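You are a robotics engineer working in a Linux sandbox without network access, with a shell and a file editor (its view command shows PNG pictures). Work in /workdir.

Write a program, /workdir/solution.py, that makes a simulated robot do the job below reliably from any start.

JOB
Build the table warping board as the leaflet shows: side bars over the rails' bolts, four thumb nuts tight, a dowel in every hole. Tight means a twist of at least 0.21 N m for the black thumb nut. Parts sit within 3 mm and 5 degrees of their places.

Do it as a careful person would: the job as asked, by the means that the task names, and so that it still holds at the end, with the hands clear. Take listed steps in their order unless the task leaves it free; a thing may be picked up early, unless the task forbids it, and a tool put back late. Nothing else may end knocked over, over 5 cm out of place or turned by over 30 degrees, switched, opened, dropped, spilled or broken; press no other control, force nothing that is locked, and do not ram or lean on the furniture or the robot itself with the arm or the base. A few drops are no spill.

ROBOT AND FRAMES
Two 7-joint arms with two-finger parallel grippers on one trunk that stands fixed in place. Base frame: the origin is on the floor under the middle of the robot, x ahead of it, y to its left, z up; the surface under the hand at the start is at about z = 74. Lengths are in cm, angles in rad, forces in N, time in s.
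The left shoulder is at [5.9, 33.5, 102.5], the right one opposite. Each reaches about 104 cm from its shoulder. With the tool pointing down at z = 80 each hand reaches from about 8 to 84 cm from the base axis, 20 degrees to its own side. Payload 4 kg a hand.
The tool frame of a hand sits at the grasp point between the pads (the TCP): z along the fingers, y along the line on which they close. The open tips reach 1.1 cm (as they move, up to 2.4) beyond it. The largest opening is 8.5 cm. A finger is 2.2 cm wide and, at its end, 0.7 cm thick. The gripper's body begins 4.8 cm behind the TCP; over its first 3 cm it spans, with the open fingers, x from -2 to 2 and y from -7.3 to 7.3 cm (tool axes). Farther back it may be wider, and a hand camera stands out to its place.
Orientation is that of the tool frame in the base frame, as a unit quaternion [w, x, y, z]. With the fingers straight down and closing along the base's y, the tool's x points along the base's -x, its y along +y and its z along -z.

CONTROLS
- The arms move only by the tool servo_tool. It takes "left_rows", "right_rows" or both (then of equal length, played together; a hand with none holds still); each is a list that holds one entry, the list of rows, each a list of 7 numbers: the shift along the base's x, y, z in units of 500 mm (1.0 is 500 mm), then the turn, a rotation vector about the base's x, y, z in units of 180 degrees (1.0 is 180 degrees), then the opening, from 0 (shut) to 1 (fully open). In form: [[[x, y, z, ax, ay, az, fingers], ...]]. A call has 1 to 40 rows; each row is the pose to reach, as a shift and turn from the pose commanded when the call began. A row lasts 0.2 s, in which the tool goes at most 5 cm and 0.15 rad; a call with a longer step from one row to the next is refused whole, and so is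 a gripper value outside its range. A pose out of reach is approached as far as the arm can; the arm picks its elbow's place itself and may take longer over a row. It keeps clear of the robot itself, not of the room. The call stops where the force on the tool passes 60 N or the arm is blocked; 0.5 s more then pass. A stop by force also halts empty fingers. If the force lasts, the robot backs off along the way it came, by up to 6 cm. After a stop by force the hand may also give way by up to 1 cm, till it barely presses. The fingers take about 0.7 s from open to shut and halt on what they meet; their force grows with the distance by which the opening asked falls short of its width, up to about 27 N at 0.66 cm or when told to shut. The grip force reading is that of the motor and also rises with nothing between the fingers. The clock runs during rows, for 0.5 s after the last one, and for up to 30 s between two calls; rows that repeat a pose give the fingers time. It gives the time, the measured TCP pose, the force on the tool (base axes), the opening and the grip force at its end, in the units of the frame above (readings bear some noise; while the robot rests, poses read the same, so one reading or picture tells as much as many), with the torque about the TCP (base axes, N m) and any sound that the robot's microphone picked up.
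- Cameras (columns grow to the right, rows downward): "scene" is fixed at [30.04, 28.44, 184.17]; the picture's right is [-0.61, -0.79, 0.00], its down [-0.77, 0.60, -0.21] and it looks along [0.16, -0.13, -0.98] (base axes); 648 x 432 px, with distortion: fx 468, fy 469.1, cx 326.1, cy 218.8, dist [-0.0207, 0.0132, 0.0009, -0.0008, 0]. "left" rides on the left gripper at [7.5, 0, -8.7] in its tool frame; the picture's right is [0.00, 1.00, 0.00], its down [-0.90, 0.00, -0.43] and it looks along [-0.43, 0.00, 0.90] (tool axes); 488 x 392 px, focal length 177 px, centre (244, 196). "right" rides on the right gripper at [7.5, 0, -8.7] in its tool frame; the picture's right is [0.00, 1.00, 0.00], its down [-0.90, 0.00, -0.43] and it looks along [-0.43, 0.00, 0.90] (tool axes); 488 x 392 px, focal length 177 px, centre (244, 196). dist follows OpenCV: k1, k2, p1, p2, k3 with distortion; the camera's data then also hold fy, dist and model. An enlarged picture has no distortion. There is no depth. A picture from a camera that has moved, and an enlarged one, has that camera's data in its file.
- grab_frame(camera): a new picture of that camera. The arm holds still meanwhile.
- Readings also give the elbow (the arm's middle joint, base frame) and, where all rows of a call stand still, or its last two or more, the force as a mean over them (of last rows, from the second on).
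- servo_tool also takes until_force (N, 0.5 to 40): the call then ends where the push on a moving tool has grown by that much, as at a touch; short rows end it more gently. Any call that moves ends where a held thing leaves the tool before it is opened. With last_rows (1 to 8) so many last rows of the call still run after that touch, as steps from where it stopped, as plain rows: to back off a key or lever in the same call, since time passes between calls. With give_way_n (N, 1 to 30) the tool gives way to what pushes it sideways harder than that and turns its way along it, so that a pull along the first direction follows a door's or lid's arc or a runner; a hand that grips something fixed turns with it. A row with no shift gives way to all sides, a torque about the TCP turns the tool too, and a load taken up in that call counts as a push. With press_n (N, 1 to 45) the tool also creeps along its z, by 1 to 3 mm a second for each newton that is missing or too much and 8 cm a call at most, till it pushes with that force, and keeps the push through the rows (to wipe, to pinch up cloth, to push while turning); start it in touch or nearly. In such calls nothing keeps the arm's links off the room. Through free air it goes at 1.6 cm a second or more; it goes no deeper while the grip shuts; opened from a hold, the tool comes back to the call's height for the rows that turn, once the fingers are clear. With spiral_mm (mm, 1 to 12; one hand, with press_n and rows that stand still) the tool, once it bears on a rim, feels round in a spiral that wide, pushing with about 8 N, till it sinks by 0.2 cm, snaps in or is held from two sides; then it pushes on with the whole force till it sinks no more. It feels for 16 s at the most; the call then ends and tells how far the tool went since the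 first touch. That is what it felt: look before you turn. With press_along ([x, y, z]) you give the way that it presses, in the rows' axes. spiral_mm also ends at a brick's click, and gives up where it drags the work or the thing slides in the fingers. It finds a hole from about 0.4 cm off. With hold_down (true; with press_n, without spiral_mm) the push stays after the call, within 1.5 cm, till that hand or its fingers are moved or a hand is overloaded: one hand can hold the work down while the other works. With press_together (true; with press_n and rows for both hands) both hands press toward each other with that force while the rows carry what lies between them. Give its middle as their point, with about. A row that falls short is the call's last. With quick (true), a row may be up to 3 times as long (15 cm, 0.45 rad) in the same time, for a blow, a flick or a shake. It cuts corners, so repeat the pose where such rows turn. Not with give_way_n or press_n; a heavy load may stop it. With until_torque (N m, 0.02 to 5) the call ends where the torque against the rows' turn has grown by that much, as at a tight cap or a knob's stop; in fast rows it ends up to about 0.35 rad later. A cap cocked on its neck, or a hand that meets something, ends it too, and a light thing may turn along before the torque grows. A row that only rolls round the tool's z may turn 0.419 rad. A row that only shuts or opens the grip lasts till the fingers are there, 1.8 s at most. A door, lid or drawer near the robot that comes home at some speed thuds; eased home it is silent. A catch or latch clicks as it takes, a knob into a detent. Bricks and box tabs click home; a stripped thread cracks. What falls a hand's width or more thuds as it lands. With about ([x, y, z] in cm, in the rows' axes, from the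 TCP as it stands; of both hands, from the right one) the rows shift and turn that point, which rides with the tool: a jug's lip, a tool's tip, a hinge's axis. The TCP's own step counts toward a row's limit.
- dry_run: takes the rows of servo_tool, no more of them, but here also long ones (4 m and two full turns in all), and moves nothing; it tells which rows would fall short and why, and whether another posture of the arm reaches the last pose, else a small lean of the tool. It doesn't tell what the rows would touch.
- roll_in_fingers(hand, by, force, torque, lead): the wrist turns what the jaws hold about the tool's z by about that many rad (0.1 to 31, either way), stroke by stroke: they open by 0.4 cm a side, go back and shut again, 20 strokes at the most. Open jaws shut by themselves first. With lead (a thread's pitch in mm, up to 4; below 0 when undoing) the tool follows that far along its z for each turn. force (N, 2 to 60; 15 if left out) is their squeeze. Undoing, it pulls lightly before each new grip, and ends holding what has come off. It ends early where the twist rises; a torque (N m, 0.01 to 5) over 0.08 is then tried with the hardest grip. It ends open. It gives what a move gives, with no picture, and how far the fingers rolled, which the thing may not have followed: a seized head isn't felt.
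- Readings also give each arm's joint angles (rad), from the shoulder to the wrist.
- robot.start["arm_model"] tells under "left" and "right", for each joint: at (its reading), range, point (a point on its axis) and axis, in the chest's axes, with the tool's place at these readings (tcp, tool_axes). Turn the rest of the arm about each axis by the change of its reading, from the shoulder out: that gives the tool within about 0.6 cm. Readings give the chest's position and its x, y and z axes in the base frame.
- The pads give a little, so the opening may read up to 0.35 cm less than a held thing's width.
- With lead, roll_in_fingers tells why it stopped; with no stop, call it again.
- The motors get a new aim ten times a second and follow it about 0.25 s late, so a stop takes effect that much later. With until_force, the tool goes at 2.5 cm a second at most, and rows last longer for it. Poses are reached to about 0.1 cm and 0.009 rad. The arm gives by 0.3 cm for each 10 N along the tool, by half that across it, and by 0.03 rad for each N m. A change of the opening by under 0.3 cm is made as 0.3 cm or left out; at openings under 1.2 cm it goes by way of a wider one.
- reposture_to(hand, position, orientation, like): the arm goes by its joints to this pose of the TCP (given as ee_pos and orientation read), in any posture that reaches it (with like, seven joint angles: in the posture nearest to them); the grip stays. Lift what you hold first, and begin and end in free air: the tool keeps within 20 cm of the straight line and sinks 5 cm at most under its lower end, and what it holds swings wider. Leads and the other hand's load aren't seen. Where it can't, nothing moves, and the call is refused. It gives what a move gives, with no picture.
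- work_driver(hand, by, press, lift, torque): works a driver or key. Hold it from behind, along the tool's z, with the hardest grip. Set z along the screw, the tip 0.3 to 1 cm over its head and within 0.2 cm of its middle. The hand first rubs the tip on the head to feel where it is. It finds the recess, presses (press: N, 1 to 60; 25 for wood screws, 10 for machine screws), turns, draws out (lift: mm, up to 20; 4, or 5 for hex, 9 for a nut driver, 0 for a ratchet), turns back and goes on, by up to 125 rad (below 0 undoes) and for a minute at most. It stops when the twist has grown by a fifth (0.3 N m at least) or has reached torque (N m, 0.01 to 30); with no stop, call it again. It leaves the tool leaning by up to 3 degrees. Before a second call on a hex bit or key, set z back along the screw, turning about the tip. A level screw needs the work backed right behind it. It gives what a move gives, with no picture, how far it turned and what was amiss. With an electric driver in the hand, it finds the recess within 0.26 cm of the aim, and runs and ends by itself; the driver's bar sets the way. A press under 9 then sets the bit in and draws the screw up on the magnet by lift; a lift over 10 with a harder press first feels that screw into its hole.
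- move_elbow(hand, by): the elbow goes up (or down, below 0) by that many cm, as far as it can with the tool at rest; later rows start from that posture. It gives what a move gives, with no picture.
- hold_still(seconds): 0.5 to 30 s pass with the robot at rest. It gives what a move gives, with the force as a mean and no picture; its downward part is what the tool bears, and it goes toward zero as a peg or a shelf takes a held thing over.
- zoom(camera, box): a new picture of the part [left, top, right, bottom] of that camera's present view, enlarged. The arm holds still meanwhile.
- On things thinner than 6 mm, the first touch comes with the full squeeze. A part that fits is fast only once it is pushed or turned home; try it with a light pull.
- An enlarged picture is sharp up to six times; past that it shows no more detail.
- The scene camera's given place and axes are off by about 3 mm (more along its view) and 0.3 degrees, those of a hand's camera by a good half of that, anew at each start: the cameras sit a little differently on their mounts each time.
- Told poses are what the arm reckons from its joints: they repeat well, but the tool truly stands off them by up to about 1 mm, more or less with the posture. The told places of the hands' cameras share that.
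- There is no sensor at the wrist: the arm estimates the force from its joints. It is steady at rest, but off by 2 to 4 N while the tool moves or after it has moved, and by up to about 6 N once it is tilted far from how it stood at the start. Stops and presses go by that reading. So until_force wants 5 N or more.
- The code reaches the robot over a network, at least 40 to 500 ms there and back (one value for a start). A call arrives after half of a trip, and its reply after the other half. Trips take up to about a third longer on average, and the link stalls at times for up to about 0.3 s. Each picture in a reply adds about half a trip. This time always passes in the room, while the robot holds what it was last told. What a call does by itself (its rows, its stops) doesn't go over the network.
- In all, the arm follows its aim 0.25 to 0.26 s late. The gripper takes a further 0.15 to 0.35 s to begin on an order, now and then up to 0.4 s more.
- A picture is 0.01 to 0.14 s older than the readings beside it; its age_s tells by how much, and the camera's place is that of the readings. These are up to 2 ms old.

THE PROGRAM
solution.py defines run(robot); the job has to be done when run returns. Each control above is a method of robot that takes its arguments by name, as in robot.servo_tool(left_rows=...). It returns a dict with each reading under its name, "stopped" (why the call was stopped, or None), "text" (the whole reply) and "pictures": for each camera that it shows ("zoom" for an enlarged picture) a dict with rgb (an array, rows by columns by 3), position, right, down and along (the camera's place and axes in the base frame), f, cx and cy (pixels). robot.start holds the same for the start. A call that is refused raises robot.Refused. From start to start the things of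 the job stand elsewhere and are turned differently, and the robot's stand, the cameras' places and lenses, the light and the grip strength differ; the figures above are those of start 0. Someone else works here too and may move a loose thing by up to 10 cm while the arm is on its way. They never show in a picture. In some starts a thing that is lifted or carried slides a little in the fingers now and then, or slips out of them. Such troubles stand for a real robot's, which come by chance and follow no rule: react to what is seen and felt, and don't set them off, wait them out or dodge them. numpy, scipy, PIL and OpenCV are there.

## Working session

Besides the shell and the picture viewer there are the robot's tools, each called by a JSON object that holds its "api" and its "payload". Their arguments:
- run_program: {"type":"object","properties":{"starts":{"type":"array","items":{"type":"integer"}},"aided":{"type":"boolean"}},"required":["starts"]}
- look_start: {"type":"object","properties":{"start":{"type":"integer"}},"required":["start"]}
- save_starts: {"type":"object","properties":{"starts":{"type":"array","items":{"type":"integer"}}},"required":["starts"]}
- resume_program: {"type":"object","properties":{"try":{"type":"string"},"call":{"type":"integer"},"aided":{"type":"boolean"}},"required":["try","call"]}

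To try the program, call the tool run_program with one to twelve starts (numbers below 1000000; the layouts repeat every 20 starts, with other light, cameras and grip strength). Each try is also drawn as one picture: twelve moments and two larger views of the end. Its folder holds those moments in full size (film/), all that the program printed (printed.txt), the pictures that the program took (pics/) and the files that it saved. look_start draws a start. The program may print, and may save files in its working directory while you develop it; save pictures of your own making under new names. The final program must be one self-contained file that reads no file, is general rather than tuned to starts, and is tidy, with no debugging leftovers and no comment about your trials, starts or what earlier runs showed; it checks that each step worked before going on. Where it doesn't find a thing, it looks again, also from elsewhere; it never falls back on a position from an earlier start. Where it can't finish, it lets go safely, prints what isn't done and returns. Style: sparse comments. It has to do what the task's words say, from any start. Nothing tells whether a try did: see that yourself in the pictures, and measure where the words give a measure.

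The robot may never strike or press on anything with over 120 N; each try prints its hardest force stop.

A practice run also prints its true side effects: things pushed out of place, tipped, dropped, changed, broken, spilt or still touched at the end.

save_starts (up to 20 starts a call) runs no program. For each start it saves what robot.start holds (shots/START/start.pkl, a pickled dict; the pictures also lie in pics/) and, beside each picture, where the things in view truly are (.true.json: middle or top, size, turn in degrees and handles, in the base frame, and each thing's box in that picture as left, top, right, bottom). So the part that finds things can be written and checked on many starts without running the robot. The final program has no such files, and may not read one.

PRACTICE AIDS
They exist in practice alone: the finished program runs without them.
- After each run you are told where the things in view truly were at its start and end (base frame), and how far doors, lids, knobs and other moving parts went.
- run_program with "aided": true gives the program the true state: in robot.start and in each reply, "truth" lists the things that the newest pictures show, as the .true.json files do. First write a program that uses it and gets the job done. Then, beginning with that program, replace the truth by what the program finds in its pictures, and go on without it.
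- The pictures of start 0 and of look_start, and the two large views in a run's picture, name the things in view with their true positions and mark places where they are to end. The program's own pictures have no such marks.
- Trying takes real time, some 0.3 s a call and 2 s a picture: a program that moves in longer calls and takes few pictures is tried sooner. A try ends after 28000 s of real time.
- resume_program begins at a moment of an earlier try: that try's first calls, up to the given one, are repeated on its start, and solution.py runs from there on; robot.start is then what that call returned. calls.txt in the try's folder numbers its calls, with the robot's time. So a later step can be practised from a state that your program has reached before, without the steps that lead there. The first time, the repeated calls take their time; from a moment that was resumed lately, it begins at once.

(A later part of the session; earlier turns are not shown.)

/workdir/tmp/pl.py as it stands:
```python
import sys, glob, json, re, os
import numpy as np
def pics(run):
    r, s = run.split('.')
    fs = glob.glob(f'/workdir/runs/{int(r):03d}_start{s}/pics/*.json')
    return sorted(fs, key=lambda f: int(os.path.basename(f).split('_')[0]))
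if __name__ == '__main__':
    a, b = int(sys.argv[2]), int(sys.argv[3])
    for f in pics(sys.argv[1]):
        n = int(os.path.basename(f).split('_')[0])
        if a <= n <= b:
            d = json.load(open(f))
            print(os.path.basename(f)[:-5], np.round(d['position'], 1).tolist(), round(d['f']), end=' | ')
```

```bash
cd /workdir && cat src/b_beams.py src/c_calib.py src/f_plan.py
```

```text
TABLE, BOARD = 74.0, 0.6
THICK, LAP, BOLT_TOP, HOLE_RADIUS = 2.4, 1.2, 3.4, 0.62


class Shape:
    """Edges of a wooden part as points with outward normals; the origin is the middle of its underside."""

    def __init__(self, name, length, holes):
        self.name, self.length = name, length
        self.holes = np.array([[x, y, THICK] for x, y in holes])
        self.points, self.normals, self.drops = np.zeros((0, 3)), np.zeros((0, 3)), np.zeros(0)
        self.groups = np.zeros(0, int)
        for k, hole in enumerate(self.holes):
            self.add_circle(hole, HOLE_RADIUS, k)

    @property
    def corners(self):
        return np.array([[x * self.length / 2, y, THICK] for x in (-1, 1) for y in (-2, 2)])

    @property
    def uppermost(self):
        """The edge points that stay in view once the frame is put together."""
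        return (self.points[:, 2] == THICK) & (self.groups != -3)

    @property
    def telling(self):
        """The laps of a rail or the bolt holes of a bar."""
        return ~self.uppermost & (self.groups != -2)

    def spine(self, pitch=1.0):
        return np.array([[x, 0, THICK] for x in np.arange(2 - self.length / 2, self.length / 2 - 1.9, pitch)])

    def add(self, points, normals, drop, group):
        self.points = np.vstack([self.points, points])
        self.normals = np.vstack([self.normals, np.broadcast_to(normals, points.shape)])
        self.drops = np.r_[self.drops, np.full(len(points), drop)]
        self.groups = np.r_[self.groups, np.full(len(points), group)]

    def add_circle(self, centre, radius, group):
        around = circle(int(40 * radius))
        self.add(centre + radius * around, -around, 0.0, group)

    def add_line(self, start, end, normal, pitch=0.6, group=-1):
        count = int(np.linalg.norm(np.subtract(end, start)) / pitch) + 1
        self.add(np.linspace(start, end, count), normal, start[2], group)


def rail_shape(name, holes):
    shape = Shape(name, 36.0, [(x, 0) for x in holes])
    for side in (-1, 1):
        shape.add_line([-13.5, 2 * side, THICK], [13.5, 2 * side, THICK], [0, side, 0])
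        shape.add_line([18 * side, -1.6, LAP], [18 * side, 1.6, LAP], [side, 0, 0], 0.25, -2)
        for end in (-1, 1):
            shape.add_line([15 * end, 2 * side, LAP], [17.7 * end, 2 * side, LAP], [0, side, 0], 0.4)
    return shape


def bar_shape():
    shape = Shape("side bar", 28.0, [(x, 0) for x in (-6.6, -2.2, 2.2, 6.6)])
    for side in (-1, 1):
        shape.add_line([-13.6, 2 * side, THICK], [13.6, 2 * side, THICK], [0, side, 0])
        shape.add_line([14 * side, -1.6, THICK], [14 * side, 1.6, THICK], [side, 0, 0], 0.25, -2)
        shape.add_circle(np.array([12 * side, 0, THICK]), 0.37, -3)
    return shape


HEAD, FOOT, BAR = rail_shape("head rail", (-10, -5, 0)), rail_shape("foot rail", (8,)), bar_shape()


def find_holes(view, z):
    """Dark round spots in wood."""
    step = 0.15
    grid = view.patch(z, step)
    rgb = np.nan_to_num(view.sample(grid))
    light = wood_light(rgb)
    around = ring_mean(light, 0.9 / step, 1.4 / step)
    response = 1 - (ring_mean(light, 0, 0.45 / step) + 2) / (around + 2)
    wood = ring_mean(redness(blurred(rgb, 1.0)) > 0.22, 0.9 / step, 1.4 / step)
    return grid[peaks(response * (wood > 0.9), 0.2, 13)][:40]


def edge_contrast(view, shape, poses, gap):
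    """For each pose and edge point, how clearly wood ends there (up to 1); NaN out of view."""
    light = wood_light(view.rgb)
    light = np.dstack([light, redness(blurred(view.rgb, 1.0))])
    sides = [view.sample(np.stack([pose(shape.points + s * gap * shape.normals) for pose in poses]), light)
             for s in (-1, 1)]
    step = (sides[0][..., 0] - sides[1][..., 0]) / (np.abs(sides[0][..., 0]) + 5)
    return np.clip(step / 0.3, -0.3, 1) * (sides[0][..., 1] > 0.2)


def match(view, shape, poses, gap):
    """Agreement of the outline, the ends and the holes with the picture, for each pose."""
    contrast = np.nan_to_num(edge_contrast(view, shape, poses, gap), nan=0.3)
    parts = [shape.groups == -1, shape.groups == -2, shape.groups >= 0]
    return sum(weight * contrast[:, part].mean(1) for weight, part in zip((0.45, 0.15, 0.4), parts))


def shows(view, shape, pose):
    """Whether the part of a beam that should be in the picture is there."""
    contrast = edge_contrast(view, shape, [pose], 0.25)[0][view.in_front(pose(shape.points))]
    log("shows", np.nanmean(contrast).round(2))
    return np.nanmean(contrast) > 0.5


def best_of(view, shape, poses, gap):
    scores = np.concatenate([match(view, shape, poses[k:k + 4000], gap) for k in range(0, len(poses), 4000)])
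    return poses[int(np.argmax(scores))]


def best_near(view, shape, pose, reach=0.6, step=0.15):
    """The best match on a grid of small shifts and turns."""
    shifts = np.arange(-reach, reach + 1e-6, step)
    poses = [pose * Pose.flat([x, y, 0], a / 14) for x, y, a in itertools.product(shifts, repeat=3)]
    return best_of(view, shape, poses, 1.2 * step)


def edge_pixels(view, shape, pose, reach, use=None):
    """Finds the edges within reach of where the pose puts them: indices and pixels."""
    eye = pose.inverse()(view.origin) - shape.points
    face = shape.drops * np.sum(eye * shape.normals, 1) / eye[:, 2]
    offsets = np.linspace(-1, 1, 41) * (reach + 0.06)
    lines = pose(shape.points[:, None] + offsets[:, None] * shape.normals[:, None])
    rgb = view.sample(lines)
    light = wood_light(rgb)
    pixel = np.linalg.norm(eye, axis=1).mean() / view.f
    found, good = steepest(-light, offsets, pixel)
    good &= redness(rgb[:, :5].mean(1)) > 0.2
    good &= (light[:, :8].mean(1) - light[:, -8:].mean(1) > 0.1 * light[:, :8].mean(1))
    good &= (face < -0.02) | (face > reach + 0.1) | (shape.drops == 0)
    if use is not None:
        good &= use
    index = np.flatnonzero(good)
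    return index, view.project(pose(shape.points[index] + found[index, None] * shape.normals[index]))


def edge_errors(view, shape, pose, index, pixels):
    eye, rays = pose.inverse()(view.origin), view.rays(pixels) @ pose.axes
    points = shape.points[index]
    hits = eye + rays * ((points[:, 2] - eye[2]) / rays[:, 2])[:, None]
    return np.sum((hits - points) * shape.normals[index], 1)


LEVEL = np.array([1.0, 1.0, 0.1, 0.0003, 0.0003, 0.1])
ON_TABLE = LEVEL * [1, 1, 0.01, 1, 1, 1]


def fit_edges(view, shape, pose, freedom=LEVEL, use=None, reaches=(0.25, 0.12, 0.08)):
    """Refines a pose; freedom gives the expected size of each of its errors. Also returns the edge points that fit.

    Blur makes wood look a little wider or narrower, so that is fitted as well."""
    pixel = np.linalg.norm(view.origin - pose.pos) / view.f
    start, change, noise, freedom = pose, np.zeros(7), max(0.4 * pixel, 0.015), np.r_[freedom, 0.5 * pixel]
    for reach in reaches:
        index, pixels = edge_pixels(view, shape, pose, max(reach, 1.5 * pixel), use)

        def errors(values):
            return (edge_errors(view, shape, start.nudged(values[:6]), index, pixels) - values[6]) / noise

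        change = least_squares(lambda v: np.r_[soften(errors(v) / max(reach / 0.1, 1)), v / freedom], change,
                               x_scale=[1, 1, 1, 0.1, 0.1, 0.1, 1], max_nfev=25).x
        pose = start.nudged(change[:6])
    return pose, np.isin(np.arange(len(shape.points)), index[np.abs(errors(change)) < 2.5])


def find_beams(view, shape, base_z):
    """Poses of the parts of this shape in a picture with their scores, best first."""
    anchors = shape.holes[:max(1, len(shape.holes) // 2 + 1)] * [1, 1, 0]
    guesses = [Pose.flat(at_height(hole, base_z), yaw) * Pose.flat(-anchor, 0)
               for hole in find_holes(view, base_z + THICK) for anchor in anchors
               for yaw in np.arange(0, 2 * PI, 0.035)]
    if not guesses:
        return []
    scores = np.concatenate([match(view, shape, guesses[k:k + 4000], 0.35) for k in range(0, len(guesses), 4000)])
    found = []
    for k in np.argsort(-scores)[:300]:
        if scores[k] > 0.4 and len(found) < 5 and all(np.linalg.norm(guesses[k].pos - p.pos) > 2 for p in found):
            found.append(guesses[k])
    results = []
    for pose in found:
        pose = best_near(view, shape, pose, 0.3)
        pose, _ = fit_edges(view, shape, pose, LEVEL * [1, 1, 5, 1, 1, 1], reaches=(0.3, 0.2))
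        results.append((match(view, shape, [pose], 0.25)[0], pose))
    return sorted(results, key=lambda result: -result[0])


def borne_out(shape, inliers):
    holes = np.mean([inliers[shape.groups == k].mean() > 0.5 for k in range(len(shape.holes))])
    return inliers[(shape.groups == -1) & shape.uppermost].mean() > 0.55 and holes > 0.6


def best_leaning(view, shape, pose):
    """The best match among poses that may also be raised and tilted."""
    rng = np.random.default_rng(0)
    for share, gap in ((1.0, 0.7), (0.6, 0.5), (0.3, 0.3), (0.12, 0.2)):
        changes = share * rng.normal(size=(3000, 6)) * [2.5, 1.2, 1.5, 0.1, 0.07, 0.07]
        pose = best_of(view, shape, [pose] + [pose.nudged(change) for change in changes], gap)
    return pose


def fit_beam(view, shape, guess, covered):
    """The exact pose of a beam near a guess, or None if the picture doesn't bear it out."""
    guess = best_near(view, shape, Pose.flat(at_height(guess.pos, TABLE) if covered else guess.pos, guess.yaw))
    if covered:
        pose, inliers = fit_edges(view, shape, guess, ON_TABLE, shape.uppermost)
        return pose if borne_out(shape, inliers) else None
    fits = [fit_edges(view, shape, guess, np.array([1, 1, 0.5, 0.001, 0.05, 0.1]))]
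    if fits[0][1][shape.uppermost].mean() < 0.85:
        fits.append(fit_edges(view, shape, best_leaning(view, shape, guess), np.array([1, 1, 0.5, 0.05, 0.05, 0.1])))
    pose, inliers = max(fits, key=lambda fit: fit[1].mean() - 0.2 * fit[0].tilt)
    return pose if borne_out(shape, inliers) and inliers[shape.telling].mean() > 0.15 else None


def fit_held_beam(view, shape, pose):
    """The pose of a beam in the fingers, where it may have slid or swung."""
    pivot = Pose.flat([0, 0, THICK - 0.8], 0)
    for steps in ([0], np.arange(-5, 6)):
        trials = [(pose * pivot).nudged([0.2 * x, 0, -0.15 * z, 0, 0.025 * swing, 0]) * pivot.inverse()
                  for x, z, swing in itertools.product(steps, repeat=3)]
        found, inliers = fit_edges(view, shape, best_of(view, shape, trials, 0.15),
                                   np.array([0.3, 0.1, 0.3, 0.004, 0.04, 0.01]), reaches=(0.2, 0.1, 0.06))
        local = (found(shape.points) - view.tcp) @ view.tool
        shown = (local[:, 0] > 1.3) & (local[:, 0] < 9.8)
        log("held", inliers[shown].mean(), (pose.inverse() * found).pos, found.tilt)
        if inliers[shown].mean() > 0.8:
            return found
    if inliers[shown].mean() < 0.5:
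        raise Trouble(f"the {shape.name} cannot be made out in the fingers")
    return found


def calibrate(arm, bar, height):
    """Finds how the camera sits on the hand by looking at a side bar from several sides."""
    middle = bar([0, 0, THICK])
    easy = arm.easy_yaw(middle)
    views, marks = [], []
    for distance, turn, pitch, roll in ((24, 0, 0, 0), (16, 0, -0.35, 0), (16, 0, 0.35, 0), (14, 1.5, 0, 0),
                                        (17, 0.7, 0, 0.3), (17, -0.7, 0, -0.3), (14, -1.5, 0, 0)):
        target = facing(middle, distance, (easy + turn, pitch, roll))
        if arm.reach_margin(target[:3], target[3:]) < 0 or not arm.travel(target, height):
            continue
        view = arm.look(bar(BAR.holes), 4.0)
        pose, inliers = fit_edges(view, BAR, best_near(view, BAR, bar), np.array([1, 1, 0.5, 0.02, 0.02, 0.1]))
        marks += [(view, hole, view.project(pose(hole)))
                  for k, hole in enumerate(BAR.holes) if inliers[BAR.groups == k].mean() > 0.6]
        views.append(view)
    if len({id(view) for view, _, _ in marks}) < max(4, len(views) - 1):
        raise Trouble("the camera could not be checked against a side bar")

    def errors(values):
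        pose = bar.nudged(np.r_[values[6:9], 0, 0, values[9]])
        for view in views:
            view.set_mount(values[:6])
        misses = [view.on_plane(pixel, pose(hole)[2]) - pose(hole) for view, hole, pixel in marks]
        return np.r_[np.array(misses)[:, :2].ravel() / 0.05, values[:3] / 0.18, values[3:6] / 0.004]

    fit = least_squares(errors, np.zeros(10), loss="soft_l1")
    log("calib", len(marks), fit.x, fit.fun[:-6].std() * 0.05)
    if np.percentile(np.abs(fit.fun), 90) > 3:
        raise Trouble("the side bar moved while the camera was checked")
    arm.mount, arm.calibrated = fit.x[:6], True


# Places in the frame of the head rail; the bolts are listed in the order in which they get their nuts.
MIDDLE, FOOT_PLACE = Pose.flat([0, -12, 0], 0), Pose.flat([0, -24, 0], 0)
BAR_PLACES = {"right": Pose.flat([16, -12, 0], PI / 2), "left": Pose.flat([-16, -12, 0], PI / 2)}
BOLTS = (("head", "right"), ("foot", "right"), ("head", "left"), ("foot", "left"))
SHAPES = {"head": HEAD, "right": BAR, "left": BAR, "foot": FOOT}


def frame_shape():
    """The joined frame, about its middle."""
    shape = Shape("frame", 36.0, [])
    for name, place in {"head": Pose.flat([0, 0, 0], 0), "foot": FOOT_PLACE, **BAR_PLACES}.items():
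        part, place = SHAPES[name], MIDDLE.inverse() * place
        use = part.uppermost
        shape.add(place(part.points[use]), part.normals[use] @ place.axes.T, part.drops[use], part.groups[use])
    return shape


FRAME = frame_shape()


def bolt_place(rail, bar):
    return np.array([16.0 if bar == "right" else -16.0, 0.0 if rail == "head" else -24.0, THICK])


class Ground:
    """Where the table has been seen bare."""
    STEP = 0.25

    def __init__(self, z):
        self.grid = plane_grid([50, 10, z], (45, 75), self.STEP)
        self.bare = np.zeros(self.grid.shape[:2], bool)

    def add(self, view):
        near = np.linalg.norm(self.grid - view.origin, axis=-1) < 70
        self.bare |= ndimage.binary_opening(near & bare_table(view, self.grid, 0.8), iterations=2)

    def room(self, head):
        """Distance from each cell to what is not bare (below zero inside), once the head rail is away."""
        local = np.abs(head.inverse()(self.grid))
        bare = self.bare | (local[..., 0] < HEAD.length / 2 + 1.0) & (local[..., 1] < 3.6)
        specks, count = ndimage.label(~bare)
        bare |= np.isin(specks, np.flatnonzero(np.bincount(specks.ravel(), minlength=count) < 30))
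        return self.STEP * (ndimage.distance_transform_edt(bare) - ndimage.distance_transform_edt(~bare))

    def backdrop(self, head, x):
        """What stands beyond x, as cylinders that rise steeply from its edge."""
        points, depth = self.grid[::8, ::8], -self.room(head)[::8, ::8]
        near = (points[..., 0] > x) & (depth > 0) & (depth < 14)
        return cylinders(points[near] + (1 + 2 * depth[near, None]) * UP, 1.2)

    def at(self, image, points):
        cells = np.round((points[..., :2] - self.grid[0, 0, :2]) / self.STEP).astype(int)
        return image[np.clip(cells[..., 0], 0, image.shape[0] - 1), np.clip(cells[..., 1], 0, image.shape[1] - 1)]


def choose_site(ground, head, dowels, arms):
    """The pose of the head rail that leaves most room around the board and has all bolts within reach."""
    lines = (([-16, 0], [16, 0], 4.0), ([-16, -24], [16, -24], 3.0), ([16, -24], [16, 0], 2.8),
             ([-16, -24], [-16, 0], 2.7), ([-17.5, -25.5], [17.5, -25.5], 1.2), ([17.5, -25.5], [17.5, 1.5], 1.2),
             ([-17.5, -25.5], [-17.5, 1.5], 1.2), ([16, -14], [16, -10], 4.2))
    spots = np.vstack([np.linspace([*a, 0], [*b, 0], 17) for a, b, _ in lines])
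    needs, room = np.repeat([need for _, _, need in lines], 17), ground.room(head)
    bolts = np.array([bolt_place(*bolt) for bolt in BOLTS])
    handles = np.array([[0, 0, 0], FOOT_PLACE.pos] + [place.pos for place in BAR_PLACES.values()])

    def spare(places, yaw):
        def world(points):
            return places[:, None] + points @ about_z(yaw).T

        margins = [(ground.at(room, world(spots)) - needs).min(1),
                   np.max([arm.reach_margin(world(bolts) + 2.7 * UP) for arm in arms], 0).min(1),
                   arms[0].reach_margin(world(handles) + 3 * UP).min(1)]
        if len(dowels):
            margins.append(apart(world(np.vstack([bolts, handles]))[:, :, None], dowels).min((1, 2)) - 7.8)
        return np.min(margins, 0)

    if spare(head.pos[None], head.yaw)[0] > 0.6 and abs(wrap(head.yaw + PI / 2)) < 0.4 and head.tilt < 0.015:
        return Pose.flat(head.pos, head.yaw)
    places = plane_grid([55, 15, ground.grid[0, 0, 2]], (15, 22), 0.5).reshape(-1, 3)
    options = []
    for yaw in np.linspace(-0.3, 0.3, 21) - PI / 2:
        margin = spare(places, yaw)
        worth = np.minimum(margin, 1.5) - 0.02 * apart(places, head.pos) - abs(yaw + PI / 2)
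        options.append((worth.max(), Pose.flat(places[worth.argmax()], yaw)))
    return max(options, key=lambda option: option[0])[1]


def hand_skin(opening):
    """Points on the fingers, knuckles, body and camera, from the middle of the fingertips."""
    jaw = opening / 2
    boxes = [(-1.1, 1.1, jaw, jaw + 0.7, 0, 0), (-1.1, 1.1, jaw, jaw + 1.35, 0.65, 2.8),
             (-1.4, 1.4, jaw, jaw + 3.2, 3.9, 4.7), (-2, 2, 0, jaw + 4, 5.5, 6.4), (-2, 2, 0, 7.0, 7.2, 11),
             (-5.5, -3, 0, 1.7, 10.3, 14), (6.3, 9.9, 0, 1.6, 10.4, 13), (-3.8, 3.8, 0, 3.8, 11.9, 18)]
    points = []
    for x0, x1, y0, y1, low, high in boxes:
        spans = [np.linspace(a, b, int((b - a) / step) + 2)
                 for a, b, step in ((x0, x1, 1), (y0, y1, 1), (low, high, 2))]
        points += [(x, side * y, -h) for x, y, h in itertools.product(*spans) for side in (-1, 1)
                   if x in (x0, x1) or y in (y0, y1) or h == low]
    return np.unique(points, axis=0)


def room_at(points, obstacles, headroom):
    """For each point, the level gap to the upright cylinders (x, y, radius, top) that come up to its height."""
    obstacles = obstacles[obstacles[:, 3] + headroom > points[:, 2].min()]
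    gaps = cdist(points[:, :2], obstacles[:, :2]) - obstacles[:, 2]
    return np.where(points[:, 2:] < obstacles[:, 3] + headroom, gaps, np.inf).min(1, initial=5.0)


def clearance(skin, tips, angles, obstacles, headroom=0.4):
    """Level gap between the hand and the obstacles as it comes straight down."""
    return room_at(tips + skin @ tool_axes(angles).T, obstacles[apart(obstacles, tips) < 22], headroom).min()


def detours(start, end):
    """The straight way and ways that swing out to either side of it, but not toward the table's edge."""
    way = end - start
    aside = np.r_[unit(np.arctan2(way[1], way[0]) + PI / 2), 0, 0, 0]
    turns = [start + share * way + swing * aside for share in (0.0, 0.25, 0.5) for swing in (-20, -12, -6, 6, 12, 20)]
    return [[end]] + [[turn, end] for turn in turns if turn[0] > min(start[0], end[0], 36)]


def low_route(waypoints, body, obstacles):
    """Poses along the waypoints that keep the body (points in the tool's frame) just clear of all that is under it."""
    poses = [waypoints[0]]
    for a, b in zip(waypoints, waypoints[1:]):
        count = int(max(apart(a, b) / 2.0, np.abs(b - a)[3:].sum() / 0.1)) + 1
        poses += list(np.linspace(a, b, count + 1)[1:])
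    poses = np.array(poses)
    for pose in poses:
        points = at_height(pose, 0) + body @ tool_axes(pose[3:]).T
        near = obstacles[apart(obstacles, pose) < apart(points, pose).max() + 4]
        under = np.where(cdist(points[:, :2], near[:, :2]) < near[:, 2] + 1.0, near[:, 3], 0)
        pose[2] = (under.max(1, initial=TABLE + 1.2) - points[:, 2]).max() + 1.0
    poses[:, 2] = ndimage.maximum_filter1d(poses[:, 2], 3)
    return poses


def cylinders(tops, radius):
    tops = np.reshape(tops, (-1, 3))
    return np.c_[tops[:, :2], np.full(len(tops), radius), tops[:, 2]]
```

{"api": "run_program", "payload": {"starts": [1000,1001,1002,1003,1004,1005,1006,1007,1008,1009], "aided": false}}

```text
start 1000: the program ran to its end; ended at 2115 s after 693 calls; force stops 0; side effects: none; picture: runs/059_start1000/film.png
truly, at the start (base frame, cm): head rail middle [59.4, 15.5, 75.7], turned -90.0 degrees; foot rail middle [48.0, 40.4, 76.3], turned -3.0 degrees; side bar middle [48.3, 47.4, 75.8], turned -93.0 degrees; side bar middle [48.7, 54.4, 75.8], turned -93.0 degrees; birch dowel middle [49.5, -10.7, 80.3], turned -90.0 degrees; birch dowel middle [49.5, -15.2, 80.3], turned -90.0 degrees; birch dowel middle [49.5, -19.7, 80.3], turned -90.0 degrees; birch dowel middle [49.5, -24.2, 80.3], turned -90.0 degrees; birch dowel middle [54.0, -10.7, 80.3], turned -90.0 degrees; birch dowel middle [54.0, -15.2, 80.3], turned -90.0 degrees; birch dowel middle [54.0, -19.7, 80.3], turned -90.0 degrees; birch dowel middle [54.0, -24.2, 80.3], turned -90.0 degrees; birch dowel middle [58.5, -10.7, 80.3], turned -90.0 degrees; birch dowel middle [58.5, -15.2, 80.3], turned -90.0 degrees; birch dowel middle [58.5, -19.7, 80.3], turned -90.0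 degrees; birch dowel middle [58.5, -24.2, 80.3], turned -90.0 degrees
truly, at the end (base frame, cm): head rail middle [59.0, 15.6, 75.7], turned -90.0 degrees; foot rail middle [35.1, 15.7, 75.7], turned -90.0 degrees; side bar middle [46.9, -0.3, 75.2], turned -90.0 degrees; side bar middle [47.1, 31.6, 75.2], turned -90.0 degrees; birch dowel middle [58.9, 15.5, 80.1], turned -63.0 degrees; birch dowel middle [35.0, 7.7, 80.1], turned -58.0 degrees; birch dowel middle [44.9, 31.6, 80.1], turned -41.0 degrees; birch dowel middle [40.3, -0.3, 80.1], turned -57.0 degrees; birch dowel middle [59.0, 20.5, 80.1], turned -61.0 degrees; birch dowel middle [40.5, 31.6, 80.1], turned -47.0 degrees; birch dowel middle [53.7, 31.6, 80.1], turned -44.0 degrees; birch dowel middle [49.1, -0.3, 80.1], turned -64.0 degrees; birch dowel middle [59.0, 25.6, 80.1], turned -59.0 degrees; birch dowel middle [49.3, 31.6, 80.1], turned -50.0 degrees; birch dowel middle [44.7, -0.3, 80.1], turned -64.0 degrees; birch dowel middle [53.5, -0.4, 80.1], turned -66.0 degrees
Done: the frame.
Done: the thumb nuts.
Done: the dowels.

start 1001: the program ran to its end; ended at 2084 s after 716 calls; force stops 0; side effects: none; picture: runs/059_start1001/film.png
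truly, at the start (base frame, cm): head rail middle [49.5, 9.5, 75.7], turned -102.0 degrees; foot rail middle [40.9, 36.2, 76.3], turned 3.0 degrees; side bar middle [40.6, 43.2, 75.8], turned -87.0 degrees; side bar middle [46.4, 51.6, 75.8], turned 84.0 degrees; birch dowel middle [39.5, -15.7, 80.3], turned -90.0 degrees; birch dowel middle [39.5, -20.2, 80.3], turned -90.0 degrees; birch dowel middle [39.5, -24.7, 80.3], turned -90.0 degrees; birch dowel middle [39.5, -29.2, 80.3], turned -90.0 degrees; birch dowel middle [44.0, -15.7, 80.3], turned -90.0 degrees; birch dowel middle [44.0, -20.2, 80.3], turned -90.0 degrees; birch dowel middle [44.0, -24.7, 80.3], turned -90.0 degrees; birch dowel middle [44.0, -29.2, 80.3], turned -90.0 degrees; birch dowel middle [48.5, -15.7, 80.3], turned -90.0 degrees; birch dowel middle [48.5, -20.2, 80.3], turned -90.0 degrees; birch dowel middle [48.5, -24.7, 80.3], turned -90.0 degrees; birch dowel middle [48.5, -29.2, 80.3], turned -90.0 degrees
truly, at the end (base frame, cm): head rail middle [49.5, 9.2, 75.7], turned -91.0 degrees; foot rail middle [25.6, 9.6, 75.7], turned -91.0 degrees; side bar middle [37.2, -6.5, 75.2], turned -91.0 degrees; side bar middle [37.8, 25.4, 75.2], turned 89.0 degrees; birch dowel middle [49.5, 9.2, 80.1], turned -74.0 degrees; birch dowel middle [25.4, 1.6, 80.1], turned -50.0 degrees; birch dowel middle [35.6, 25.5, 80.1], turned -41.0 degrees; birch dowel middle [39.4, -6.6, 80.1], turned -59.0 degrees; birch dowel middle [49.6, 14.2, 80.1], turned -67.0 degrees; birch dowel middle [44.4, 25.3, 80.1], turned -47.0 degrees; birch dowel middle [31.2, 25.5, 80.1], turned -35.0 degrees; birch dowel middle [35.0, -6.5, 80.1], turned -57.0 degrees; birch dowel middle [49.6, 19.2, 80.1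], turned -62.0 degrees; birch dowel middle [40.0, 25.4, 80.1], turned -47.0 degrees; birch dowel middle [43.8, -6.7, 80.1], turned -66.0 degrees; birch dowel middle [30.6, -6.5, 80.1], turned -50.0 degrees
Done: the frame.
Done: the thumb nuts.
Done: the dowels.

start 1002: the program ran to its end; ended at 1753 s after 657 calls; force stops 0; side effects: none; picture: runs/059_start1002/film.png
truly, at the start (base frame, cm): head rail middle [49.5, 16.9, 75.7], turned -94.0 degrees; foot rail middle [40.3, 45.5, 76.3], turned 8.0 degrees; side bar middle [39.3, 52.5, 75.8], turned -82.0 degrees; side bar middle [38.4, 59.4, 75.8], turned -82.0 degrees; birch dowel middle [39.5, -5.7, 80.3], turned -90.0 degrees; birch dowel middle [39.5, -10.2, 80.3], turned -90.0 degrees; birch dowel middle [39.5, -14.7, 80.3], turned -90.0 degrees; birch dowel middle [39.5, -19.2, 80.3], turned -90.0 degrees; birch dowel middle [44.0, -5.7, 80.3], turned -90.0 degrees; birch dowel middle [44.0, -10.2, 80.3], turned -90.0 degrees; birch dowel middle [44.0, -14.7, 80.3], turned -90.0 degrees; birch dowel middle [44.0, -19.2, 80.3], turned -90.0 degrees; birch dowel middle [48.5, -5.7, 80.3], turned -90.0 degrees; birch dowel middle [48.5, -10.2, 80.3], turned -90.0 degrees; birch dowel middle [48.5, -14.7, 80.3], turned -90.0 degrees; birch dowel middle [48.5, -19.2, 80.3], turned -90.0 degrees
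truly, at the end (base frame, cm): head rail middle [54.5, 19.8, 75.7], turned -91.0 degrees; foot rail middle [30.6, 20.0, 75.7], turned -91.0 degrees; side bar middle [42.3, 3.9, 75.2], turned -91.0 degrees; side bar middle [42.7, 35.9, 75.2], turned -91.0 degrees; birch dowel middle [54.4, 19.8, 80.1], turned -56.0 degrees; birch dowel middle [30.4, 12.0, 80.1], turned -63.0 degrees; birch dowel middle [35.6, 4.0, 80.1], turned -68.0 degrees; birch dowel middle [40.0, 3.9, 80.1], turned -65.0 degrees; birch dowel middle [54.5, 24.7, 80.1], turned -55.0 degrees; birch dowel middle [49.3, 35.9, 80.1], turned -35.0 degrees; birch dowel middle [44.4, 3.9, 80.1], turned -66.0 degrees; birch dowel middle [54.6, 29.7, 80.1], turned -52.0 degrees; birch dowel middle [44.9, 35.8, 80.1], turned -38.0 degrees; birch dowel middle [48.8, 3.8, 80.1], turned -67.0 degrees; black thumb nut middle [54.7, 35.8, 77.1], turned 180.0 degrees; black thumb nut middle [30.3, 4.0, 77.1], turned 149.0 degrees
Done: the frame.
Done: the thumb nuts.
Done: the dowels.

start 1003: the program ran to its end; ended at 1855 s after 722 calls; force stops 0; side effects: none; picture: runs/059_start1003/film.png
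truly, at the start (base frame, cm): head rail middle [57.4, 15.7, 75.7], turned -108.0 degrees; foot rail middle [46.7, 40.6, 76.3], turned 3.0 degrees; side bar middle [46.3, 47.6, 75.8], turned -87.0 degrees; side bar middle [47.0, 56.8, 75.8], turned -77.0 degrees; birch dowel middle [44.6, -10.0, 80.3], turned -90.0 degrees; birch dowel middle [44.6, -14.5, 80.3], turned -90.0 degrees; birch dowel middle [44.6, -19.0, 80.3], turned -90.0 degrees; birch dowel middle [44.6, -23.5, 80.3], turned -90.0 degrees; birch dowel middle [49.1, -10.0, 80.3], turned -90.0 degrees; birch dowel middle [49.1, -14.5, 80.3], turned -90.0 degrees; birch dowel middle [49.1, -19.0, 80.3], turned -90.0 degrees; birch dowel middle [49.1, -23.5, 80.3], turned -90.0 degrees; birch dowel middle [53.6, -10.0, 80.3], turned -90.0 degrees; birch dowel middle [53.6, -14.5, 80.3], turned -90.0 degrees; birch dowel middle [53.6, -19.0, 80.3], turned -90.0 degrees; birch dowel middle [53.6, -23.5, 80.3], turned -90.0 degrees
truly, at the end (base frame, cm): head rail middle [57.5, 15.7, 75.7], turned -90.0 degrees; foot rail middle [33.6, 15.6, 75.7], turned -90.0 degrees; side bar middle [45.6, -0.4, 75.2], turned -90.0 degrees; side bar middle [45.6, 31.6, 75.2], turned -90.0 degrees; birch dowel middle [57.5, 15.7, 80.1], turned -60.0 degrees; birch dowel middle [33.5, 7.6, 80.1], turned -61.0 degrees; birch dowel middle [43.4, 31.6, 80.1], turned -39.0 degrees; birch dowel middle [43.3, -0.4, 80.1], turned -63.0 degrees; birch dowel middle [57.5, 20.6, 80.1], turned -59.0 degrees; birch dowel middle [47.8, 31.6, 80.1], turned -44.0 degrees; birch dowel middle [39.0, 31.6, 80.1], turned -42.0 degrees; birch dowel middle [47.7, -0.4, 80.1], turned -65.0 degrees; birch dowel middle [57.5, 25.7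, 80.1], turned -57.0 degrees; birch dowel middle [52.2, 31.7, 80.1], turned -47.0 degrees; birch dowel middle [38.9, -0.4, 80.1], turned -61.0 degrees; birch dowel middle [52.1, -0.4, 80.1], turned -66.0 degrees
Done: the frame.
Trying again: the thumb nut has moved.
Done: the thumb nuts.
Done: the dowels.

start 1004: the program ran to its end; ended at 2160 s after 703 calls; force stops 0; side effects: none; picture: runs/059_start1004/film.png
truly, at the start (base frame, cm): head rail middle [57.4, 14.1, 75.7], turned 79.0 degrees; foot rail middle [54.9, 41.4, 76.3], turned -1.0 degrees; side bar middle [55.1, 48.4, 75.8], turned -91.0 degrees; side bar middle [55.2, 55.4, 75.8], turned -91.0 degrees; birch dowel middle [49.5, -10.7, 80.3], turned -90.0 degrees; birch dowel middle [49.5, -15.2, 80.3], turned -90.0 degrees; birch dowel middle [49.5, -19.7, 80.3], turned -90.0 degrees; birch dowel middle [49.5, -24.2, 80.3], turned -90.0 degrees; birch dowel middle [54.0, -10.7, 80.3], turned -90.0 degrees; birch dowel middle [54.0, -15.2, 80.3], turned -90.0 degrees; birch dowel middle [54.0, -19.7, 80.3], turned -90.0 degrees; birch dowel middle [54.0, -24.2, 80.3], turned -90.0 degrees; birch dowel middle [58.5, -10.7, 80.3], turned -90.0 degrees; birch dowel middle [58.5, -15.2, 80.3], turned -90.0 degrees; birch dowel middle [58.5, -19.7, 80.3], turned -90.0 degrees; birch dowel middle [58.5, -24.2, 80.3], turned -90.0 degrees
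truly, at the end (base frame, cm): head rail middle [56.3, 11.8, 75.7], turned -95.0 degrees; foot rail middle [32.4, 13.8, 75.7], turned -95.0 degrees; side bar middle [42.9, -3.1, 75.2], turned -95.0 degrees; side bar middle [45.7, 28.7, 75.2], turned -95.0 degrees; birch dowel middle [56.7, 16.8, 80.1], turned -63.0 degrees; birch dowel middle [31.7, 5.8, 80.1], turned -56.0 degrees; birch dowel middle [47.8, 28.5, 80.1], turned -45.0 degrees; birch dowel middle [36.3, -2.6, 80.1], turned -57.0 degrees; birch dowel middle [57.1, 21.8, 80.1], turned -61.0 degrees; birch dowel middle [39.0, 29.2, 80.1], turned -52.0 degrees; birch dowel middle [52.2, 28.2, 80.1], turned -37.0 degrees; birch dowel middle [45.1, -3.4, 80.1], turned -63.0 degrees; birch dowel middle [56.2, 11.8, 80.1], turned -72.0 degrees; birch dowel middle [43.5, 28.9, 80.1], turned -50.0 degrees; birch dowel middle [40.7, -3.0, 80.1], turned -63.0 degrees; birch dowel middle [49.5, -3.7, 80.1], turned -67.0 degrees
Done: the frame.
Trying again: a thumb nut could not be turned (the grip shut on nothing).
Done: the thumb nuts.
Done: the dowels.

start 1005: the program ran to its end; ended at 1758 s after 677 calls; force stops 0; side effects: none; picture: runs/059_start1005/film.png
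truly, at the start (base frame, cm): head rail middle [50.3, 19.8, 75.7], turned -83.0 degrees; foot rail middle [42.4, 48.9, 76.3], turned -4.0 degrees; side bar middle [42.9, 55.9, 75.8], turned -94.0 degrees; side bar middle [43.3, 62.9, 75.8], turned -94.0 degrees; birch dowel middle [39.5, -5.7, 80.3], turned -90.0 degrees; birch dowel middle [39.5, -10.2, 80.3], turned -90.0 degrees; birch dowel middle [39.5, -14.7, 80.3], turned -90.0 degrees; birch dowel middle [39.5, -19.2, 80.3], turned -90.0 degrees; birch dowel middle [44.0, -5.7, 80.3], turned -90.0 degrees; birch dowel middle [44.0, -10.2, 80.3], turned -90.0 degrees; birch dowel middle [44.0, -14.7, 80.3], turned -90.0 degrees; birch dowel middle [44.0, -19.2, 80.3], turned -90.0 degrees; birch dowel middle [48.5, -5.7, 80.3], turned -90.0 degrees; birch dowel middle [48.5, -10.2, 80.3], turned -90.0 degrees; birch dowel middle [48.5, -14.7, 80.3], turned -90.0 degrees; birch dowel middle [48.5, -19.2, 80.3], turned -90.0 degrees
truly, at the end (base frame, cm): head rail middle [53.9, 22.4, 75.7], turned -90.0 degrees; foot rail middle [29.9, 22.6, 75.7], turned -91.0 degrees; side bar middle [41.7, 6.6, 75.2], turned -90.0 degrees; side bar middle [42.1, 38.5, 75.2], turned -90.0 degrees; birch dowel middle [53.8, 22.5, 80.1], turned -53.0 degrees; birch dowel middle [29.8, 14.6, 80.1], turned -61.0 degrees; birch dowel middle [39.9, 38.5, 80.1], turned -27.0 degrees; birch dowel middle [39.5, 6.6, 80.1], turned -84.0 degrees; birch dowel middle [53.9, 27.5, 80.1], turned -51.0 degrees; birch dowel middle [44.2, 38.5, 80.1], turned -33.0 degrees; birch dowel middle [35.4, 38.5, 80.1], turned -28.0 degrees; birch dowel middle [43.9, 6.5, 80.1], turned -63.0 degrees; birch dowel middle [54.0, 32.5, 80.1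], turned -49.0 degrees; birch dowel middle [48.6, 38.5, 80.1], turned -37.0 degrees; birch dowel middle [35.1, 6.6, 80.1], turned -60.0 degrees; birch dowel middle [48.3, 6.5, 80.1], turned -45.0 degrees
Trying again: the load is not in the fingers.
Done: the frame.
Done: the thumb nuts.
Done: the dowels.

start 1006: the program ran to its end; ended at 1766 s after 690 calls; force stops 0; side effects: none; picture: runs/059_start1006/film.png
truly, at the start (base frame, cm): head rail middle [54.9, 7.1, 75.7], turned -84.0 degrees; foot rail middle [45.8, 36.0, 76.3], turned 2.0 degrees; side bar middle [45.5, 43.1, 75.8], turned -88.0 degrees; side bar middle [45.3, 50.1, 75.8], turned -88.0 degrees; birch dowel middle [44.5, -15.7, 80.3], turned -90.0 degrees; birch dowel middle [44.5, -20.2, 80.3], turned -90.0 degrees; birch dowel middle [44.5, -24.7, 80.3], turned -90.0 degrees; birch dowel middle [44.5, -29.2, 80.3], turned -90.0 degrees; birch dowel middle [49.0, -15.7, 80.3], turned -90.0 degrees; birch dowel middle [49.0, -20.2, 80.3], turned -90.0 degrees; birch dowel middle [49.0, -24.7, 80.3], turned -90.0 degrees; birch dowel middle [49.0, -29.2, 80.3], turned -90.0 degrees; birch dowel middle [53.5, -15.7, 80.3], turned -90.0 degrees; birch dowel middle [53.5, -20.2, 80.3], turned -90.0 degrees; birch dowel middle [53.5, -24.7, 80.3], turned -90.0 degrees; birch dowel middle [53.5, -29.2, 80.3], turned -90.0 degrees
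truly, at the end (base frame, cm): head rail middle [59.6, 12.4, 75.7], turned -90.0 degrees; foot rail middle [35.6, 12.6, 75.7], turned -91.0 degrees; side bar middle [47.5, -3.5, 75.2], turned -90.0 degrees; side bar middle [47.7, 28.5, 75.2], turned -90.0 degrees; birch dowel middle [59.5, 12.4, 80.1], turned -59.0 degrees; birch dowel middle [35.5, 4.6, 80.1], turned -57.0 degrees; birch dowel middle [54.3, 28.5, 80.1], turned -39.0 degrees; birch dowel middle [45.2, -3.5, 80.1], turned -59.0 degrees; birch dowel middle [59.6, 17.5, 80.1], turned -57.0 degrees; birch dowel middle [41.1, 28.5, 80.1], turned -46.0 degrees; birch dowel middle [49.9, 28.5, 80.1], turned -43.0 degrees; birch dowel middle [49.6, -3.5, 80.1], turned -62.0 degrees; birch dowel middle [59.6, 22.5, 80.1], turned -56.0 degrees; birch dowel middle [45.5, 28.5, 80.1], turned -48.0 degrees; birch dowel middle [40.8, -3.5, 80.1], turned -59.0 degrees; birch dowel middle [54.0, -3.5, 80.1], turned -63.0 degrees
Done: the frame.
Done: the thumb nuts.
Done: the dowels.

start 1007: the program ran to its end; ended at 1938 s after 704 calls; force stops 0; side effects: none; picture: runs/059_start1007/film.png
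truly, at the start (base frame, cm): head rail middle [52.0, 11.8, 75.7], turned -121.0 degrees; foot rail middle [45.2, 35.9, 76.3], turned -3.0 degrees; side bar middle [45.5, 42.9, 75.8], turned -93.0 degrees; side bar middle [45.2, 52.8, 75.8], turned 95.0 degrees; birch dowel middle [44.5, -15.7, 80.3], turned -90.0 degrees; birch dowel middle [44.5, -20.2, 80.3], turned -90.0 degrees; birch dowel middle [44.5, -24.7, 80.3], turned -90.0 degrees; birch dowel middle [44.5, -29.2, 80.3], turned -90.0 degrees; birch dowel middle [49.0, -15.7, 80.3], turned -90.0 degrees; birch dowel middle [49.0, -20.2, 80.3], turned -90.0 degrees; birch dowel middle [49.0, -24.7, 80.3], turned -90.0 degrees; birch dowel middle [49.0, -29.2, 80.3], turned -90.0 degrees; birch dowel middle [53.5, -15.7, 80.3], turned -90.0 degrees; birch dowel middle [53.5, -20.2, 80.3], turned -90.0 degrees; birch dowel middle [53.5, -24.7, 80.3], turned -90.0 degrees; birch dowel middle [53.5, -29.2, 80.3], turned -90.0 degrees
truly, at the end (base frame, cm): head rail middle [52.2, 10.4, 75.7], turned -92.0 degrees; foot rail middle [28.2, 11.1, 75.7], turned -92.0 degrees; side bar middle [39.6, -5.2, 75.2], turned -92.0 degrees; side bar middle [40.8, 26.7, 75.2], turned 88.0 degrees; birch dowel middle [52.1, 10.4, 80.1], turned -71.0 degrees; birch dowel middle [27.9, 3.1, 80.1], turned -49.0 degrees; birch dowel middle [38.6, 26.8, 80.1], turned -41.0 degrees; birch dowel middle [41.7, -5.3, 80.1], turned -59.0 degrees; birch dowel middle [52.3, 15.4, 80.1], turned -65.0 degrees; birch dowel middle [47.4, 26.5, 80.1], turned -51.0 degrees; birch dowel middle [34.2, 26.9, 80.1], turned -36.0 degrees; birch dowel middle [37.3, -5.1, 80.1], turned -55.0 degrees; birch dowel middle [52.5, 20.4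, 80.1], turned -59.0 degrees; birch dowel middle [43.0, 26.6, 80.1], turned -47.0 degrees; birch dowel middle [46.1, -5.4, 80.1], turned -65.0 degrees; birch dowel middle [33.0, -5.0, 80.1], turned -50.0 degrees
Trying again: the head rail has moved.
Done: the frame.
Done: the thumb nuts.
Done: the dowels.

start 1008: the program ran to its end; ended at 1964 s after 722 calls; force stops 0; side effects: none; picture: runs/059_start1008/film.png
truly, at the start (base frame, cm): head rail middle [50.0, 22.9, 75.7], turned -89.0 degrees; foot rail middle [42.5, 50.9, 76.3], turned 3.0 degrees; side bar middle [42.2, 58.0, 75.8], turned -87.0 degrees; side bar middle [41.9, 65.0, 75.8], turned -87.0 degrees; birch dowel middle [40.7, -0.2, 80.3], turned -92.0 degrees; birch dowel middle [40.5, -4.7, 80.3], turned -92.0 degrees; birch dowel middle [40.3, -9.2, 80.3], turned -92.0 degrees; birch dowel middle [40.1, -13.7, 80.3], turned -92.0 degrees; birch dowel middle [45.1, -0.4, 80.3], turned -92.0 degrees; birch dowel middle [45.0, -4.9, 80.3], turned -92.0 degrees; birch dowel middle [44.8, -9.4, 80.3], turned -92.0 degrees; birch dowel middle [44.6, -13.9, 80.3], turned -92.0 degrees; birch dowel middle [49.6, -0.6, 80.3], turned -92.0 degrees; birch dowel middle [49.5, -5.1, 80.3], turned -92.0 degrees; birch dowel middle [49.3, -9.6, 80.3], turned -92.0 degrees; birch dowel middle [49.1, -14.1, 80.3], turned -92.0 degrees
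truly, at the end (base frame, cm): head rail middle [54.6, 25.3, 75.7], turned -91.0 degrees; foot rail middle [30.7, 25.7, 75.7], turned -91.0 degrees; side bar middle [42.3, 9.5, 75.2], turned -91.0 degrees; side bar middle [43.0, 41.6, 75.2], turned -91.0 degrees; birch dowel middle [54.6, 25.3, 80.1], turned -58.0 degrees; birch dowel middle [30.5, 17.7, 80.1], turned -67.0 degrees; birch dowel middle [35.7, 9.6, 80.1], turned -72.0 degrees; birch dowel middle [40.1, 9.5, 80.1], turned -71.0 degrees; birch dowel middle [54.7, 30.3, 80.1], turned -56.0 degrees; birch dowel middle [36.3, 41.6, 80.1], turned -33.0 degrees; birch dowel middle [45.1, 41.5, 80.1], turned -33.0 degrees; birch dowel middle [44.5, 9.4, 80.1], turned -71.0 degrees; birch dowel middle [54.8, 35.3, 80.1], turned -53.0 degrees; birch dowel middle [40.8, 41.6, 80.1], turned -38.0 degrees; birch dowel middle [49.5, 41.4, 80.1], turned -38.0 degrees; birch dowel middle [48.9, 9.4, 80.1], turned -72.0 degrees
Done: the frame.
Done: the thumb nuts.
Done: the dowels.

start 1009: the program ran to its end; ended at 1904 s after 729 calls; force stops 0; side effects: none; picture: runs/059_start1009/film.png
truly, at the start (base frame, cm): head rail middle [59.5, 11.0, 75.7], turned -115.0 degrees; foot rail middle [48.0, 41.3, 76.3], turned -3.0 degrees; side bar middle [48.4, 48.3, 75.8], turned -93.0 degrees; side bar middle [48.7, 55.3, 75.8], turned -93.0 degrees; birch dowel middle [49.5, -10.8, 80.3], turned -90.0 degrees; birch dowel middle [49.5, -15.3, 80.3], turned -90.0 degrees; birch dowel middle [49.5, -19.8, 80.3], turned -90.0 degrees; birch dowel middle [49.5, -24.3, 80.3], turned -90.0 degrees; birch dowel middle [54.0, -10.8, 80.3], turned -90.0 degrees; birch dowel middle [54.0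, -15.3, 80.3], turned -90.0 degrees; birch dowel middle [54.0, -19.8, 80.3], turned -90.0 degrees; birch dowel middle [54.0, -24.3, 80.3], turned -90.0 degrees; birch dowel middle [58.5, -10.8, 80.3], turned -90.0 degrees; birch dowel middle [58.5, -15.3, 80.3], turned -90.0 degrees; birch dowel middle [58.5, -19.8, 80.3], turned -90.0 degrees; birch dowel middle [58.5, -24.3, 80.3], turned -90.0 degrees
truly, at the end (base frame, cm): head rail middle [59.2, 14.3, 75.7], turned -90.0 degrees; foot rail middle [35.2, 14.3, 75.7], turned -91.0 degrees; side bar middle [47.0, -1.7, 75.2], turned -90.0 degrees; side bar middle [47.4, 30.3, 75.2], turned -90.0 degrees; birch dowel middle [59.2, 19.3, 80.1], turned -59.0 degrees; birch dowel middle [35.1, 6.3, 80.1], turned -59.0 degrees; birch dowel middle [45.1, 30.3, 80.1], turned -43.0 degrees; birch dowel middle [40.4, -1.7, 80.1], turned -59.0 degrees; birch dowel middle [59.2, 24.3, 80.1], turned -58.0 degrees; birch dowel middle [59.2, 14.3, 80.1], turned -64.0 degrees; birch dowel middle [40.7, 30.3, 80.1], turned -44.0 degrees; birch dowel middle [49.2, -1.7, 80.1], turned -65.0 degrees; birch dowel middle [53.9, 30.3, 80.1], turned -55.0 degrees; birch dowel middle [49.5, 30.3, 80.1], turned -75.0 degrees; birch dowel middle [44.8, -1.7, 80.1], turned -65.0 degrees; birch dowel middle [53.6, -1.7, 80.1], turned -66.0 degrees
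Trying again: the head rail has moved.
Done: the frame.
Done: the thumb nuts.
Done: the dowels.
```

```bash
cd /workdir; cp solution.py bak/solution_059.py; cat tmp/sh.py; ls runs/059_start1002 runs/059_start1002/film; ls runs/059_start1002/pics | tail -8; cat tmp/pm.py; python3 tmp/sh.py 59
```

```text
import sys, re, glob, numpy as np
for f in sorted(sum([glob.glob(f'/workdir/runs/{int(a):03d}_start*/log.txt') for a in sys.argv[1:]], [])):
    out = []
    for l in open(f):
        if l.startswith('frame True') and l.count("('") == 3:
            n = [float(x) for x in re.findall(r'-?\d+\.?\d*(?:e-?\d+)?', l)]
            foot, L, R = n[4:7], n[7:10], n[10:13]
            far = lambda b: b[0] - 16 * np.sign(b[0]) + 12 * np.radians(b[2])
            near = lambda b: b[0] - 16 * np.sign(b[0]) - 12 * np.radians(b[2])
            out.append(f'{foot[0]:.2f}({far(L):.2f},{far(R):.2f})')
        elif l.startswith('rolled') and re.search(r' 2 \d \[', l): out.append('T')
    print(f.split('/')[3], ' '.join(out))
runs/059_start1002:
calls.txt
film
film.png
pics
printed.txt
solution.py

runs/059_start1002/film:
00_0s.png
01_56s.png
02_94s.png
03_163s.png
04_228s.png
05_383s.png
06_549s.png
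07_869s.png
08_1024s.png
09_1272s.png
10_1488s.png
11_1753s.png
712_zoom.json
712_zoom.png
714_zoom.json
714_zoom.png
716_zoom.json
716_zoom.png
718_zoom.json
718_zoom.png
# pm.py RUN.START COLS SCALE id id ...
import sys, os, cv2, numpy as np
sys.path.insert(0, '/workdir/tmp')
from pl import pics
fs = {int(os.path.basename(f).split('_')[0]): f for f in pics(sys.argv[1])}
cols, sc = int(sys.argv[2]), float(sys.argv[3])
ids = []
for a in sys.argv[4:]:
    if '-' in a:
        lo, hi = map(int, a.split('-')); ids += [k for k in fs if lo <= k <= hi]
    else: ids.append(int(a))
ims = []
for k in ids:
    im = cv2.resize(cv2.imread(fs[k][:-5] + '.png'), (int(488 * sc), int(392 * sc)), interpolation=cv2.INTER_AREA)
    cv2.putText(im, str(k), (4, 16), 0, 0.55, (0, 255, 255), 2); ims.append(im)
while len(ims) % cols: ims.append(0 * ims[0])
cv2.imwrite('/workdir/tmp/m.png', np.vstack([np.hstack(ims[k:k + cols]) for k in range(0, len(ims), cols)]))
```

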